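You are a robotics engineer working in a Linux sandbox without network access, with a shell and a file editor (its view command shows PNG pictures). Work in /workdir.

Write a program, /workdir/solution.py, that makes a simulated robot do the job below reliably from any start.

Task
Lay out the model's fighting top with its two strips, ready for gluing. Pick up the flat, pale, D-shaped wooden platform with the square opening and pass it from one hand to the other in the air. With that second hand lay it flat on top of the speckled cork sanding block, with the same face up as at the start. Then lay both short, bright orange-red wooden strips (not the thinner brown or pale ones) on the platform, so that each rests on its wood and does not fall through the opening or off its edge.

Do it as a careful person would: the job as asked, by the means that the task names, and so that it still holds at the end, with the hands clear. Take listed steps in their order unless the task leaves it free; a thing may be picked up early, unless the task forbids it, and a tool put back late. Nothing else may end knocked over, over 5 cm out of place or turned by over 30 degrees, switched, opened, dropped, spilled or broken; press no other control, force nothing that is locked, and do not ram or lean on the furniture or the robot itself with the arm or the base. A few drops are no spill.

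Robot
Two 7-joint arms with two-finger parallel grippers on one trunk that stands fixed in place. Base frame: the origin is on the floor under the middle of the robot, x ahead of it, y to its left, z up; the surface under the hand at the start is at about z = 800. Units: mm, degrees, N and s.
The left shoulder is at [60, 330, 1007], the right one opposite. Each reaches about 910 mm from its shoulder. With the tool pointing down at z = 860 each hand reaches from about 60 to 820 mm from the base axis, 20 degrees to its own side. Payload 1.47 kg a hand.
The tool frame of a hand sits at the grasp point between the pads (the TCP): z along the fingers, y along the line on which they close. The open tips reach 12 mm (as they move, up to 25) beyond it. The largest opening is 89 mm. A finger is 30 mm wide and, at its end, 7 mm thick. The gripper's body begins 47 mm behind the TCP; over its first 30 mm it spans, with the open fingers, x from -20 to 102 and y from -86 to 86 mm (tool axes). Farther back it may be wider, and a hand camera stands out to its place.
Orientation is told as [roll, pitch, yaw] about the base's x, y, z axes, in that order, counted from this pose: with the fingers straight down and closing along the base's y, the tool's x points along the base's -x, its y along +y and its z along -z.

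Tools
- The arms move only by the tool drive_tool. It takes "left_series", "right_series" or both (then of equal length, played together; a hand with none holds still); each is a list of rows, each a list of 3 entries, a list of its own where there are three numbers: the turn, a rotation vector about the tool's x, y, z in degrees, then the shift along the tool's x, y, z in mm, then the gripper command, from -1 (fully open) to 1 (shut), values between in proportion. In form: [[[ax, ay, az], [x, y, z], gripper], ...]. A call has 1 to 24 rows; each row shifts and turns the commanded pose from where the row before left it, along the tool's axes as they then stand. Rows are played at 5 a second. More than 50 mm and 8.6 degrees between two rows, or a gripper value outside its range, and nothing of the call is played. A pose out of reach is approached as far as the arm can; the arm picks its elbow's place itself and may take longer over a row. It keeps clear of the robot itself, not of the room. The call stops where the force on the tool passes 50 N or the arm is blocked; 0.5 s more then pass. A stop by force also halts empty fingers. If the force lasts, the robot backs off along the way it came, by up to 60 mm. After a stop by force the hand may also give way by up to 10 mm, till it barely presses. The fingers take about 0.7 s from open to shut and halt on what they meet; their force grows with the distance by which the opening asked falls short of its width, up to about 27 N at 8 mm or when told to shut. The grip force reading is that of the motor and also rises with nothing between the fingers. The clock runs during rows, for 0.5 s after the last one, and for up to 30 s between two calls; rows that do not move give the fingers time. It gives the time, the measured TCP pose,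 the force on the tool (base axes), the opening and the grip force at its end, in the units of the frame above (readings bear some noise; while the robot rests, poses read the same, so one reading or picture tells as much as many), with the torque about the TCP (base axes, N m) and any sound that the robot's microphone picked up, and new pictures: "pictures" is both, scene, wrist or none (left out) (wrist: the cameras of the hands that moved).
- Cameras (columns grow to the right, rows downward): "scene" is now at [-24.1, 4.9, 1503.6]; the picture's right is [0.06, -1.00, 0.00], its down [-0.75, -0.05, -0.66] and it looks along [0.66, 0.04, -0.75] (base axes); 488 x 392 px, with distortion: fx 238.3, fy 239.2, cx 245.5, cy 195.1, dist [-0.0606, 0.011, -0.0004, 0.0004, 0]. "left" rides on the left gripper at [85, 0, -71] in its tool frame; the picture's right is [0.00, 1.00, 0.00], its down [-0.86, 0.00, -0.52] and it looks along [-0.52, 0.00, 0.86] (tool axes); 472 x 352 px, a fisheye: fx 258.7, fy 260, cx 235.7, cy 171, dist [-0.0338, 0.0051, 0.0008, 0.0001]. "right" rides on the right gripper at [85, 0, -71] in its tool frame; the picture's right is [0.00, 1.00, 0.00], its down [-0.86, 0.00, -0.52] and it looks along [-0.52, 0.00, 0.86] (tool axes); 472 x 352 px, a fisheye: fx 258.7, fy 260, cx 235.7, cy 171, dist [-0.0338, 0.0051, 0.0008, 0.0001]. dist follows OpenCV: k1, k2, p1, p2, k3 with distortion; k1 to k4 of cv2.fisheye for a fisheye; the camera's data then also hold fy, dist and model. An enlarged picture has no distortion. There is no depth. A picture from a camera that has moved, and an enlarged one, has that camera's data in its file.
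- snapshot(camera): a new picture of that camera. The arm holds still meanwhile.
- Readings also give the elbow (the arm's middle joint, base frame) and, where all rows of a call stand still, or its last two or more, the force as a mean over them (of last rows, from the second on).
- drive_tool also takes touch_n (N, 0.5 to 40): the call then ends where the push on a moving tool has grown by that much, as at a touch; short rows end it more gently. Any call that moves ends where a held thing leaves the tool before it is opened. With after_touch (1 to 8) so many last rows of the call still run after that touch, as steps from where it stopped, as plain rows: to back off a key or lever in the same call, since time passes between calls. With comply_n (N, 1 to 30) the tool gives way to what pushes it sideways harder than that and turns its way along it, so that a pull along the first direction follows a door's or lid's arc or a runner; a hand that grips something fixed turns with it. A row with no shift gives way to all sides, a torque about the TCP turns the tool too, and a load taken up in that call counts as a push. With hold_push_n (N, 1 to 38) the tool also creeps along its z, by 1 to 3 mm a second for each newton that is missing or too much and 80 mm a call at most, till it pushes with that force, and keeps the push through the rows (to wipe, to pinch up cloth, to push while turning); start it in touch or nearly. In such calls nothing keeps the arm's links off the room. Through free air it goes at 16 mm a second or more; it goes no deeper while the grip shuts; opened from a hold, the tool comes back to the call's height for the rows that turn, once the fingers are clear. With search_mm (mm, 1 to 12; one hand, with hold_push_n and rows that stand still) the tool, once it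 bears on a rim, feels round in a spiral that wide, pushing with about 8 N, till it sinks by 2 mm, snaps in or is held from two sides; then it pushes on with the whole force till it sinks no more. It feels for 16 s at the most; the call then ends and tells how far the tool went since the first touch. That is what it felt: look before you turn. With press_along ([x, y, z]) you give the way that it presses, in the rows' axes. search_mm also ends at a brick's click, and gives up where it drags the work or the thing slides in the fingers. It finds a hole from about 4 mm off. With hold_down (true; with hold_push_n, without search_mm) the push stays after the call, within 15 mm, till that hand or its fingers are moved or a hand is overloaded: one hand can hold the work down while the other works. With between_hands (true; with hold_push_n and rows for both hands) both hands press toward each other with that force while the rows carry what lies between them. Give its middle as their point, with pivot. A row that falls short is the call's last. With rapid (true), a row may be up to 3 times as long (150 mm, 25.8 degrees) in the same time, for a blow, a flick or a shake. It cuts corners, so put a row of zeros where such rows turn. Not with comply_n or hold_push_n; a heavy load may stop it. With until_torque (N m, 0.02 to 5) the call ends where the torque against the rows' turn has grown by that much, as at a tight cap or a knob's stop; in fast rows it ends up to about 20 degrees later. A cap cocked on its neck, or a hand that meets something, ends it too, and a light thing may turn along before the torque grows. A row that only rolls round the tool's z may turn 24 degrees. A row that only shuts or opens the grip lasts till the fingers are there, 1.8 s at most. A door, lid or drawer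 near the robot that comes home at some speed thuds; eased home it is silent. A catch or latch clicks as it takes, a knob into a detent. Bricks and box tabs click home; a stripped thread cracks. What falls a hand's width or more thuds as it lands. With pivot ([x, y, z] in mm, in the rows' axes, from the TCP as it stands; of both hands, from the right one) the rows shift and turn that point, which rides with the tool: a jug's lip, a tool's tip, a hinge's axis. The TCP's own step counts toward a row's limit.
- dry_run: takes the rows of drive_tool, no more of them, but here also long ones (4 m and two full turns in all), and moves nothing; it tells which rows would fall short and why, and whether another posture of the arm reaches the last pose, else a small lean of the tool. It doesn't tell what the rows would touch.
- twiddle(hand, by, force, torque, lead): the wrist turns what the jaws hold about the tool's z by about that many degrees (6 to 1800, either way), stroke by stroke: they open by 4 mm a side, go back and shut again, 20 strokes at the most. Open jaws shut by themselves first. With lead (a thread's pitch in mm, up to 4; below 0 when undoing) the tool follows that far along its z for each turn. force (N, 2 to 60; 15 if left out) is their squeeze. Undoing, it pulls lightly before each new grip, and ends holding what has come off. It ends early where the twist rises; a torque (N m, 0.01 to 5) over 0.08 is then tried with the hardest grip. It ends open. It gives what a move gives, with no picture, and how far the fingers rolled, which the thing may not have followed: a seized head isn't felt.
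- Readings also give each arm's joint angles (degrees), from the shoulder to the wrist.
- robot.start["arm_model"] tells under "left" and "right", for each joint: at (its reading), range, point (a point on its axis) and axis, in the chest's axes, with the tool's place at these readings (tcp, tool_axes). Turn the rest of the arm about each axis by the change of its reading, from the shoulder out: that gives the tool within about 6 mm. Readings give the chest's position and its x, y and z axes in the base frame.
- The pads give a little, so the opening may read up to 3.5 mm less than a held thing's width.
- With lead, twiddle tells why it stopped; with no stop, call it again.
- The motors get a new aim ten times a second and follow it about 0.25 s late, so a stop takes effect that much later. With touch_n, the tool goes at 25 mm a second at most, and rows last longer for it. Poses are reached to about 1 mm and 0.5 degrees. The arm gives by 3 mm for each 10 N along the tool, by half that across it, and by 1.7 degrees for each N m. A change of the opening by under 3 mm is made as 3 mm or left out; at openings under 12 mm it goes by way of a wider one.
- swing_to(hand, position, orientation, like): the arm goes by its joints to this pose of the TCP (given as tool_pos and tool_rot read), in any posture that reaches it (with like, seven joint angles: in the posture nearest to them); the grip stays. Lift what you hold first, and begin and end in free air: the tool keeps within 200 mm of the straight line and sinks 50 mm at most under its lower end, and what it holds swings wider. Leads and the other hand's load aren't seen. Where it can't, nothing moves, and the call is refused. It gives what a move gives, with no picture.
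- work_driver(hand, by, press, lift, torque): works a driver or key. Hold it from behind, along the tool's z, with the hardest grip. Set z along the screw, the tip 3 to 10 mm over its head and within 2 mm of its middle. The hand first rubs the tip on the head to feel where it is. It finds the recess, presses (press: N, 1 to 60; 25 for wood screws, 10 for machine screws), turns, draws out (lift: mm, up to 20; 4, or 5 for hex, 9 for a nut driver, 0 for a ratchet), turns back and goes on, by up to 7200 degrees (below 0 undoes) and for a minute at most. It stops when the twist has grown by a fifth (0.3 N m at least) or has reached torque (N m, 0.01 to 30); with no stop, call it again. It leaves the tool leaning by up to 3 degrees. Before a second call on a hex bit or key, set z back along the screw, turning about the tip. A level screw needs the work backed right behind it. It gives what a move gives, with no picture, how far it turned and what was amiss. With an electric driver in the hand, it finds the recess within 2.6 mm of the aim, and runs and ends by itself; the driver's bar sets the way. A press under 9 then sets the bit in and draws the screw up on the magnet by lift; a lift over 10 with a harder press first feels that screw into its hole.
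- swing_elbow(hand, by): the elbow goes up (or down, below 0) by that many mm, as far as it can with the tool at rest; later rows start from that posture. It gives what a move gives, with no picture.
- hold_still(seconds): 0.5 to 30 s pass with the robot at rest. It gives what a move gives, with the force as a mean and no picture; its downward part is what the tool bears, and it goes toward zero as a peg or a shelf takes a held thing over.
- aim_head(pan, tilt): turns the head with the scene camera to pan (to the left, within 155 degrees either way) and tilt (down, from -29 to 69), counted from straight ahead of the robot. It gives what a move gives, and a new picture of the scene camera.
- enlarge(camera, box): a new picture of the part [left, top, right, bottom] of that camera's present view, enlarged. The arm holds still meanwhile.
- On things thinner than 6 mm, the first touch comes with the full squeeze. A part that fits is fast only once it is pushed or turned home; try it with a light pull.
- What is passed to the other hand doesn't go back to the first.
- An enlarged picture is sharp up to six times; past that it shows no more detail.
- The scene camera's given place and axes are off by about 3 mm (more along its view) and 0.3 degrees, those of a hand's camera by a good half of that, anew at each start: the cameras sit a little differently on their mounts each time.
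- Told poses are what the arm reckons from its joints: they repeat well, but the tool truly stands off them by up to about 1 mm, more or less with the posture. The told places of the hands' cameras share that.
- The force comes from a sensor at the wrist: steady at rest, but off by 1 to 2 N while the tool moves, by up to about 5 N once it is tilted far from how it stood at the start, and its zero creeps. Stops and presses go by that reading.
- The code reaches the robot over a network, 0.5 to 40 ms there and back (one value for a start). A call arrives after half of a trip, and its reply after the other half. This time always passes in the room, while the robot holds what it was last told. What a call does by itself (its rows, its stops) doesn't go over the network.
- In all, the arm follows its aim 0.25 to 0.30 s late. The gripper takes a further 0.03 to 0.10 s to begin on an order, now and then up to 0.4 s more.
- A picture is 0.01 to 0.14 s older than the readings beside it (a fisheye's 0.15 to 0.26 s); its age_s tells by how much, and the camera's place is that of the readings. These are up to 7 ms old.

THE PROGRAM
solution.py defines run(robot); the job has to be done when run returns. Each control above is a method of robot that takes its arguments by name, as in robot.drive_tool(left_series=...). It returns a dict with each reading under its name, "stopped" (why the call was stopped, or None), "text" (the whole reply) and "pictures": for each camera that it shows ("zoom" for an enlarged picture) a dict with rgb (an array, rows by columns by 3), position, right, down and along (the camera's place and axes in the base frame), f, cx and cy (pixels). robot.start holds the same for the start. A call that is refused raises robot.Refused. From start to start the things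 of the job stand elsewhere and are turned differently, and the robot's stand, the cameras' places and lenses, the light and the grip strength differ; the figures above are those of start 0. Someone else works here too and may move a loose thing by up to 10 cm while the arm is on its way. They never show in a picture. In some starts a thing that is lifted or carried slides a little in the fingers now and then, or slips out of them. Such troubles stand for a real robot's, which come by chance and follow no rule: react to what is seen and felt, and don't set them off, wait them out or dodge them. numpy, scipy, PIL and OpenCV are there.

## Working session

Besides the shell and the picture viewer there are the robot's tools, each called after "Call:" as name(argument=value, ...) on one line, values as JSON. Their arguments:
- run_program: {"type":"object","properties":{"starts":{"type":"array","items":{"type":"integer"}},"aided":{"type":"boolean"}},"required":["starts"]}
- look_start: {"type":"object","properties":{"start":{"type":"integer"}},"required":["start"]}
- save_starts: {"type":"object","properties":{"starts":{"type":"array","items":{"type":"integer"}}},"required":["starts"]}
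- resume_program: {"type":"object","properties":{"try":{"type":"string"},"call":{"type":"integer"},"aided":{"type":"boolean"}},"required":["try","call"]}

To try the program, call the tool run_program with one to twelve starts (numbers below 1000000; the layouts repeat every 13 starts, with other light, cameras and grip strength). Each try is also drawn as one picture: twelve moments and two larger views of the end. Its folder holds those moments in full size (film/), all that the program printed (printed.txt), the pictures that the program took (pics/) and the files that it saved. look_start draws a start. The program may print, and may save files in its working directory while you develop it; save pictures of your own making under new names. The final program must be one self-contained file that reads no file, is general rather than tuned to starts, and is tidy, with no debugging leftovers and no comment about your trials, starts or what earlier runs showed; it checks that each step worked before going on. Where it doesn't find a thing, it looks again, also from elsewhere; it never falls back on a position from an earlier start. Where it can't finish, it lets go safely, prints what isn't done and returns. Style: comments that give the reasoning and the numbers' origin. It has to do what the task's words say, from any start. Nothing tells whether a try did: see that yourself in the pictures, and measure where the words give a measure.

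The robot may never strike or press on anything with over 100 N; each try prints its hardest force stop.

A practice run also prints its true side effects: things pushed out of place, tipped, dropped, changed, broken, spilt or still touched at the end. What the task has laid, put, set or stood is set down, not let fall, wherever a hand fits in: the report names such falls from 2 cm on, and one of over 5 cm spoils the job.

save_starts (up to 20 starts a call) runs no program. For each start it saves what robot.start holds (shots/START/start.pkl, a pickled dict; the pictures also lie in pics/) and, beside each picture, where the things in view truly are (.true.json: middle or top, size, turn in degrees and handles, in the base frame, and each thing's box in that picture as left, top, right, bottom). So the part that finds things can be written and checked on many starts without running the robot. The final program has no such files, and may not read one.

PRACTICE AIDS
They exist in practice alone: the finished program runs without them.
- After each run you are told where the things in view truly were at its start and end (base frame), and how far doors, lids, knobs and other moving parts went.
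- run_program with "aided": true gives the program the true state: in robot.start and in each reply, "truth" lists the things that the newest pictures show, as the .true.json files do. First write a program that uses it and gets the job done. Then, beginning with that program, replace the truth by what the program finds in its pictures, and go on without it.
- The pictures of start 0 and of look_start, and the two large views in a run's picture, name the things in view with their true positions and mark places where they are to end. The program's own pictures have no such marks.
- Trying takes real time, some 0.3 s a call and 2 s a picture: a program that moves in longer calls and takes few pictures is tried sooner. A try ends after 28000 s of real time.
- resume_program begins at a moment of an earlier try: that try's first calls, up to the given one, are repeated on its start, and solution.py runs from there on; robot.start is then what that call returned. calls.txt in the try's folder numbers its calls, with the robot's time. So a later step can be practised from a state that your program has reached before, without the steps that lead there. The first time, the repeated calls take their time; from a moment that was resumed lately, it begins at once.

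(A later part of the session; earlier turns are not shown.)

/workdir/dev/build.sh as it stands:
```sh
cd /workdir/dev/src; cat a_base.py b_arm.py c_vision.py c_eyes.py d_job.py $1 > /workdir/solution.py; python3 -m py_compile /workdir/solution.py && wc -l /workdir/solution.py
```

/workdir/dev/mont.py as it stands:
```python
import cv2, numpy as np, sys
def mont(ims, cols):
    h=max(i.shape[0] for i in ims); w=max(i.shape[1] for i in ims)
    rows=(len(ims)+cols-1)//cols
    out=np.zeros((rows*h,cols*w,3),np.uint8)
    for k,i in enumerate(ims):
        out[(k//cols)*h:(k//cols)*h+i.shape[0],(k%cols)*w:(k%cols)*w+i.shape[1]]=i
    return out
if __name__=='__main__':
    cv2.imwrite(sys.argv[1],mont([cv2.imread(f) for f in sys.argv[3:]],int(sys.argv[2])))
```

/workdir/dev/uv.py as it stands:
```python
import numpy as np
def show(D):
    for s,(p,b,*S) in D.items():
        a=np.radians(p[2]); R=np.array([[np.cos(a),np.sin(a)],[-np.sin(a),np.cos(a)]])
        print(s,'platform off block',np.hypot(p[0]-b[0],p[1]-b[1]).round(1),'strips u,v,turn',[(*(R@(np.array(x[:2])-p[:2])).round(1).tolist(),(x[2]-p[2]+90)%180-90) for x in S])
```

```bash
cd /workdir && sh dev/build.sh && md5sum solution.py dev/final_v7.py runs/060_start149/solution.py && awk '$1>=85 && $1<=200' runs/061_start151/when.txt | cut -c1-150 | head -50
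```

```text
1384 /workdir/solution.py
d31ec3a41017044705e2ae06f5d92400  solution.py
d31ec3a41017044705e2ae06f5d92400  dev/final_v7.py
d31ec3a41017044705e2ae06f5d92400  runs/060_start149/solution.py
85 147.5 right [777.2, -225.5, 885.9] 4.8 [([774.0, -225.0, 859.0], -168.0), ([485.0, 188.0, 802.0], 74.0)]
87 150.8 right [466.6, -92.2, 901.0] 4.8 [([465.0, -95.0, 874.0], -99.0), ([485.0, 188.0, 802.0], 74.0)]
88 152.2 right [468.0, -92.2, 901.3] 4.8 [([467.0, -95.0, 874.0], -99.0), ([485.0, 188.0, 802.0], 74.0)]
91 155.5 right [467.1, -90.8, 886.9] 4.8 [([466.0, -94.0, 860.0], -99.0), ([485.0, 188.0, 802.0], 74.0)]
92 157.3 right [467.0, -90.6, 870.3] 4.8 [([466.0, -93.0, 843.0], -99.0), ([485.0, 188.0, 802.0], 74.0)]
93 159.7 right [467.4, -90.7, 861.7] 4.8 [([466.0, -93.0, 835.0], -99.0), ([485.0, 188.0, 802.0], 74.0)]
94 160.7 right [467.4, -90.7, 861.7] 4.8 [([466.0, -93.0, 835.0], -99.0), ([485.0, 188.0, 802.0], 74.0)]
97 163.9 right [466.5, -90.7, 862.8] 4.8 [([465.0, -93.0, 836.0], -99.0), ([485.0, 188.0, 802.0], 74.0)]
98 164.9 right [466.7, -90.7, 862.7] 14.7 [([465.0, -93.0, 835.0], -98.0), ([485.0, 188.0, 802.0], 74.0)]
99 166.5 right [466.4, -91.0, 917.7] 14.7 [([465.0, -93.0, 835.0], -98.0), ([485.0, 188.0, 802.0], 74.0)]
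100 167.9 right [466.4, -91.0, 917.6] 89.0 [([465.0, -93.0, 835.0], -98.0), ([485.0, 188.0, 802.0], 74.0)]
103 171.5 right [415.3, -121.9, 989.4] 89.0 [([465.0, -93.0, 835.0], -98.0), ([485.0, 188.0, 802.0], 74.0)]
106 180.4 right [324.6, -55.8, 1088.4] 89.0 [([465.0, -93.0, 835.0], -98.0), ([485.0, 188.0, 802.0], 74.0)]
107 183.8 right [470.3, 175.3, 895.0] 89.0 [([465.0, -93.0, 835.0], -98.0), ([485.0, 188.0, 802.0], 74.0)]
108 185.9 right [477.2, 187.9, 883.3] 89.0 [([465.0, -93.0, 835.0], -98.0), ([485.0, 188.0, 802.0], 74.0)]
111 187.6 right [486.8, 194.3, 858.5] 19.5 [([465.0, -93.0, 835.0], -98.0), ([426.0, 110.0, 802.0], 76.0)]
112 189.6 right [486.9, 193.9, 835.4] 19.5 [([465.0, -93.0, 835.0], -98.0), ([426.0, 110.0, 802.0], 76.0)]
113 191.8 right [487.0, 193.9, 828.1] 19.5 [([465.0, -93.0, 835.0], -98.0), ([426.0, 110.0, 802.0], 76.0)]
114 192.8 right [486.8, 194.1, 828.1] 19.5 [([465.0, -93.0, 835.0], -98.0), ([426.0, 110.0, 802.0], 76.0)]
115 194.0 right [486.8, 194.3, 828.1] 19.5 [([465.0, -93.0, 835.0], -98.0), ([426.0, 110.0, 802.0], 76.0)]
116 195.0 right [486.2, 194.0, 827.1] 0.0 [([465.0, -93.0, 835.0], -98.0), ([426.0, 110.0, 802.0], 76.0)]
117 196.2 right [485.8, 194.4, 828.1] 19.5 [([465.0, -93.0, 835.0], -98.0), ([426.0, 110.0, 802.0], 76.0)]
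118 198.2 right [449.2, 147.4, 989.0] 19.8 [([465.0, -93.0, 835.0], -98.0), ([426.0, 110.0, 802.0], 76.0)]
120 203.1 right [118.6, -725.4, 1090.2] 89.0 [([465.0, -93.0, 835.0], -98.0), ([426.0, 110.0, 802.0], 76.0)]
122 208.5 left [464.9, 226.6, 912.1] 88.3 [([465.0, -93.0, 835.0], -98.0), ([426.0, 110.0, 802.0], 76.0)]
123 209.9 left [484.0, 184.9, 895.4] 88.3 [([465.0, -93.0, 835.0], -98.0), ([426.0, 110.0, 802.0], 76.0)]
124 211.6 left [483.5, 185.0, 883.7] 88.3 [([465.0, -93.0, 835.0], -98.0), ([426.0, 110.0, 802.0], 76.0)]
127 213.5 left [427.3, 204.8, 989.9] 88.3 [([426.0, 110.0, 802.0], 76.0)]
133 221.8 right [324.2, -56.7, 1088.8] 89.0 [([426.0, 110.0, 802.0], 76.0)]
134 225.3 right [418.4, 111.8, 894.4] 89.0 [([426.0, 110.0, 802.0], 76.0)]
135 227.0 right [419.1, 111.8, 883.9] 89.0 [([426.0, 110.0, 802.0], 76.0)]
138 228.6 right [427.4, 116.8, 858.1] 19.5 [([426.0, 110.0, 802.0], 76.0)]
139 230.6 right [426.3, 117.1, 835.9] 19.5 [([426.0, 110.0, 802.0], 76.0)]
140 232.9 right [426.9, 116.1, 827.9] 19.5 [([426.0, 110.0, 802.0], 76.0)]
141 233.9 right [426.9, 116.3, 827.9] 19.5 [([426.0, 110.0, 802.0], 76.0)]
142 235.1 right [427.1, 116.6, 832.1] 19.5 [([426.0, 110.0, 802.0], 76.0)]
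143 236.3 right [430.0, 116.0, 835.0] 19.5 [([426.0, 110.0, 802.0], 76.0)]
144 238.4 right [430.3, 115.7, 827.9] 19.5 [([426.0, 110.0, 802.0], 76.0)]
145 239.4 right [430.4, 115.7, 828.0] 19.5 [([426.0, 110.0, 802.0], 76.0)]
146 240.6 right [430.0, 116.4, 832.1] 19.5 [([426.0, 110.0, 802.0], 76.0)]
147 242.0 right [424.0, 117.0, 834.7] 19.5 [([426.0, 110.0, 802.0], 76.0)]
148 244.0 right [423.8, 117.2, 828.1] 19.5 [([426.0, 110.0, 802.0], 76.0)]
149 245.0 right [423.9, 117.2, 828.1] 19.5 [([426.0, 110.0, 802.0], 76.0)]
150 246.2 right [424.4, 117.2, 832.4] 19.5 [([426.0, 110.0, 802.0], 76.0)]
151 247.4 right [427.0, 116.6, 834.3] 19.5 [([426.0, 110.0, 802.0], 76.0)]
152 249.5 right [427.0, 116.3, 828.1] 19.5 [([426.0, 110.0, 802.0], 76.0)]
153 250.5 right [427.1, 116.2, 828.2] 19.5 [([426.0, 110.0, 802.0], 76.0)]
154 251.7 right [427.1, 117.1, 827.9] 19.5 [([426.0, 110.0, 802.0], 76.0)]
155 252.9 right [427.0, 117.2, 827.5] 4.8 [([424.0, 110.0, 802.0], 77.0)]
156 254.5 right [426.9, 116.4, 882.2] 4.8 [([424.0, 110.0, 856.0], 77.0)]
```

```bash
cd /workdir && PYTHONPATH=dev:$PYTHONPATH python - <<'EOF'
from uv import show
show({149:[(523,-162,-76),(523,-161,104),(502,-170,-76),(546,-157,104)],
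150:[(511,11,-175),(511,12,5),(512,-12,6),(506,33,5)],
151:[(444,-90,-99),(445,-91,-99),(420,-86,-99),(466,-94,81)],
152:[(374,300,-90),(374,303,90),(396,299,89),(350,297,-90)],
153:[(451,45,-76),(451,42,-166),(473,51,-77),(426,38,-76)],
154:[(451,109,-26),(453,105,-26),(462,129,-25),(444,88,-26)],
155:[(371,411,106),(374,408,-120),(392,418,106),(345,405,-75)],
156:[(510,56,-141),(507,55,39),(522,36,-141),(492,73,-142)],
157:[(434,45,147),(432,45,147),(447,67,-33),(419,29,147)],
158:[(568,-105,169),(570,-103,-10),(572,-83,-11),(562,-128,169)],
160:[(453,-45,-162),(452,-43,-163),(447,-24,18),(457,-69,-162)],
161:[(465,-130,-90),(464,-134,-180),(442,-130,88),(488,-133,-90)]})
import glob,cv2
from mont import mont
ims=[]
for d in sorted(glob.glob('runs/060_*')):
    im=cv2.resize(cv2.imread(sorted(glob.glob(d+'/pics/*_zoom.png'))[-1]),(300,280),interpolation=cv2.INTER_AREA)
    cv2.putText(im,d[-3:],(5,20),0,0.7,(255,255,255),2); ims.append(im)
cv2.imwrite('dev/m2.png',mont(ims,4))
EOF
md5sum solution.py
```

```text
149 platform off block 1.0 strips u,v,turn [(2.7, -22.3, 0), (0.7, 23.5, 0)]
150 platform off block 1.0 strips u,v,turn [(1.0, 23.0, 1), (3.1, -22.4, 0)]
151 platform off block 1.4 strips u,v,turn [(-0.2, -24.3, 0), (0.5, 22.4, 0)]
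152 platform off block 3.0 strips u,v,turn [(1.0, 22.0, -1), (3.0, -24.0, 0)]
153 platform off block 3.0 strips u,v,turn [(-0.5, 22.8, -1), (0.7, -26.0, 0)]
154 platform off block 4.5 strips u,v,turn [(1.1, 22.8, 1), (2.9, -21.9, 0)]
155 platform off block 4.2 strips u,v,turn [(0.9, -22.1, 0), (1.4, 26.6, -1)]
156 platform off block 3.2 strips u,v,turn [(3.3, 23.1, 0), (3.3, -24.5, -1)]
157 platform off block 2.0 strips u,v,turn [(1.1, -25.5, 0), (3.9, 21.6, 0)]
158 platform off block 2.8 strips u,v,turn [(0.3, -22.4, 0), (1.5, 23.7, 0)]
160 platform off block 2.2 strips u,v,turn [(-0.8, -21.8, 0), (3.6, 24.1, 0)]
161 platform off block 4.1 strips u,v,turn [(-0.0, -23.0, -2), (3.0, 23.0, 0)]
d31ec3a41017044705e2ae06f5d92400  solution.py
```

View /workdir/dev/m2.png

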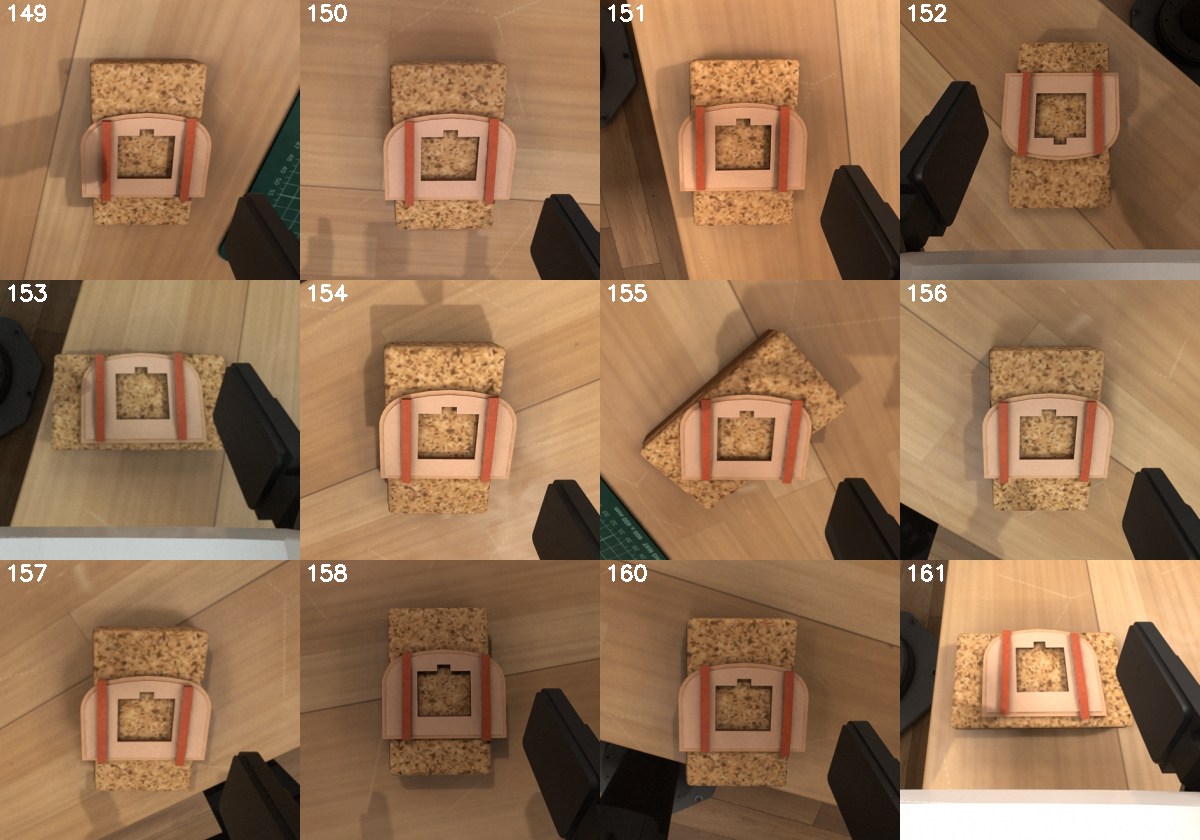

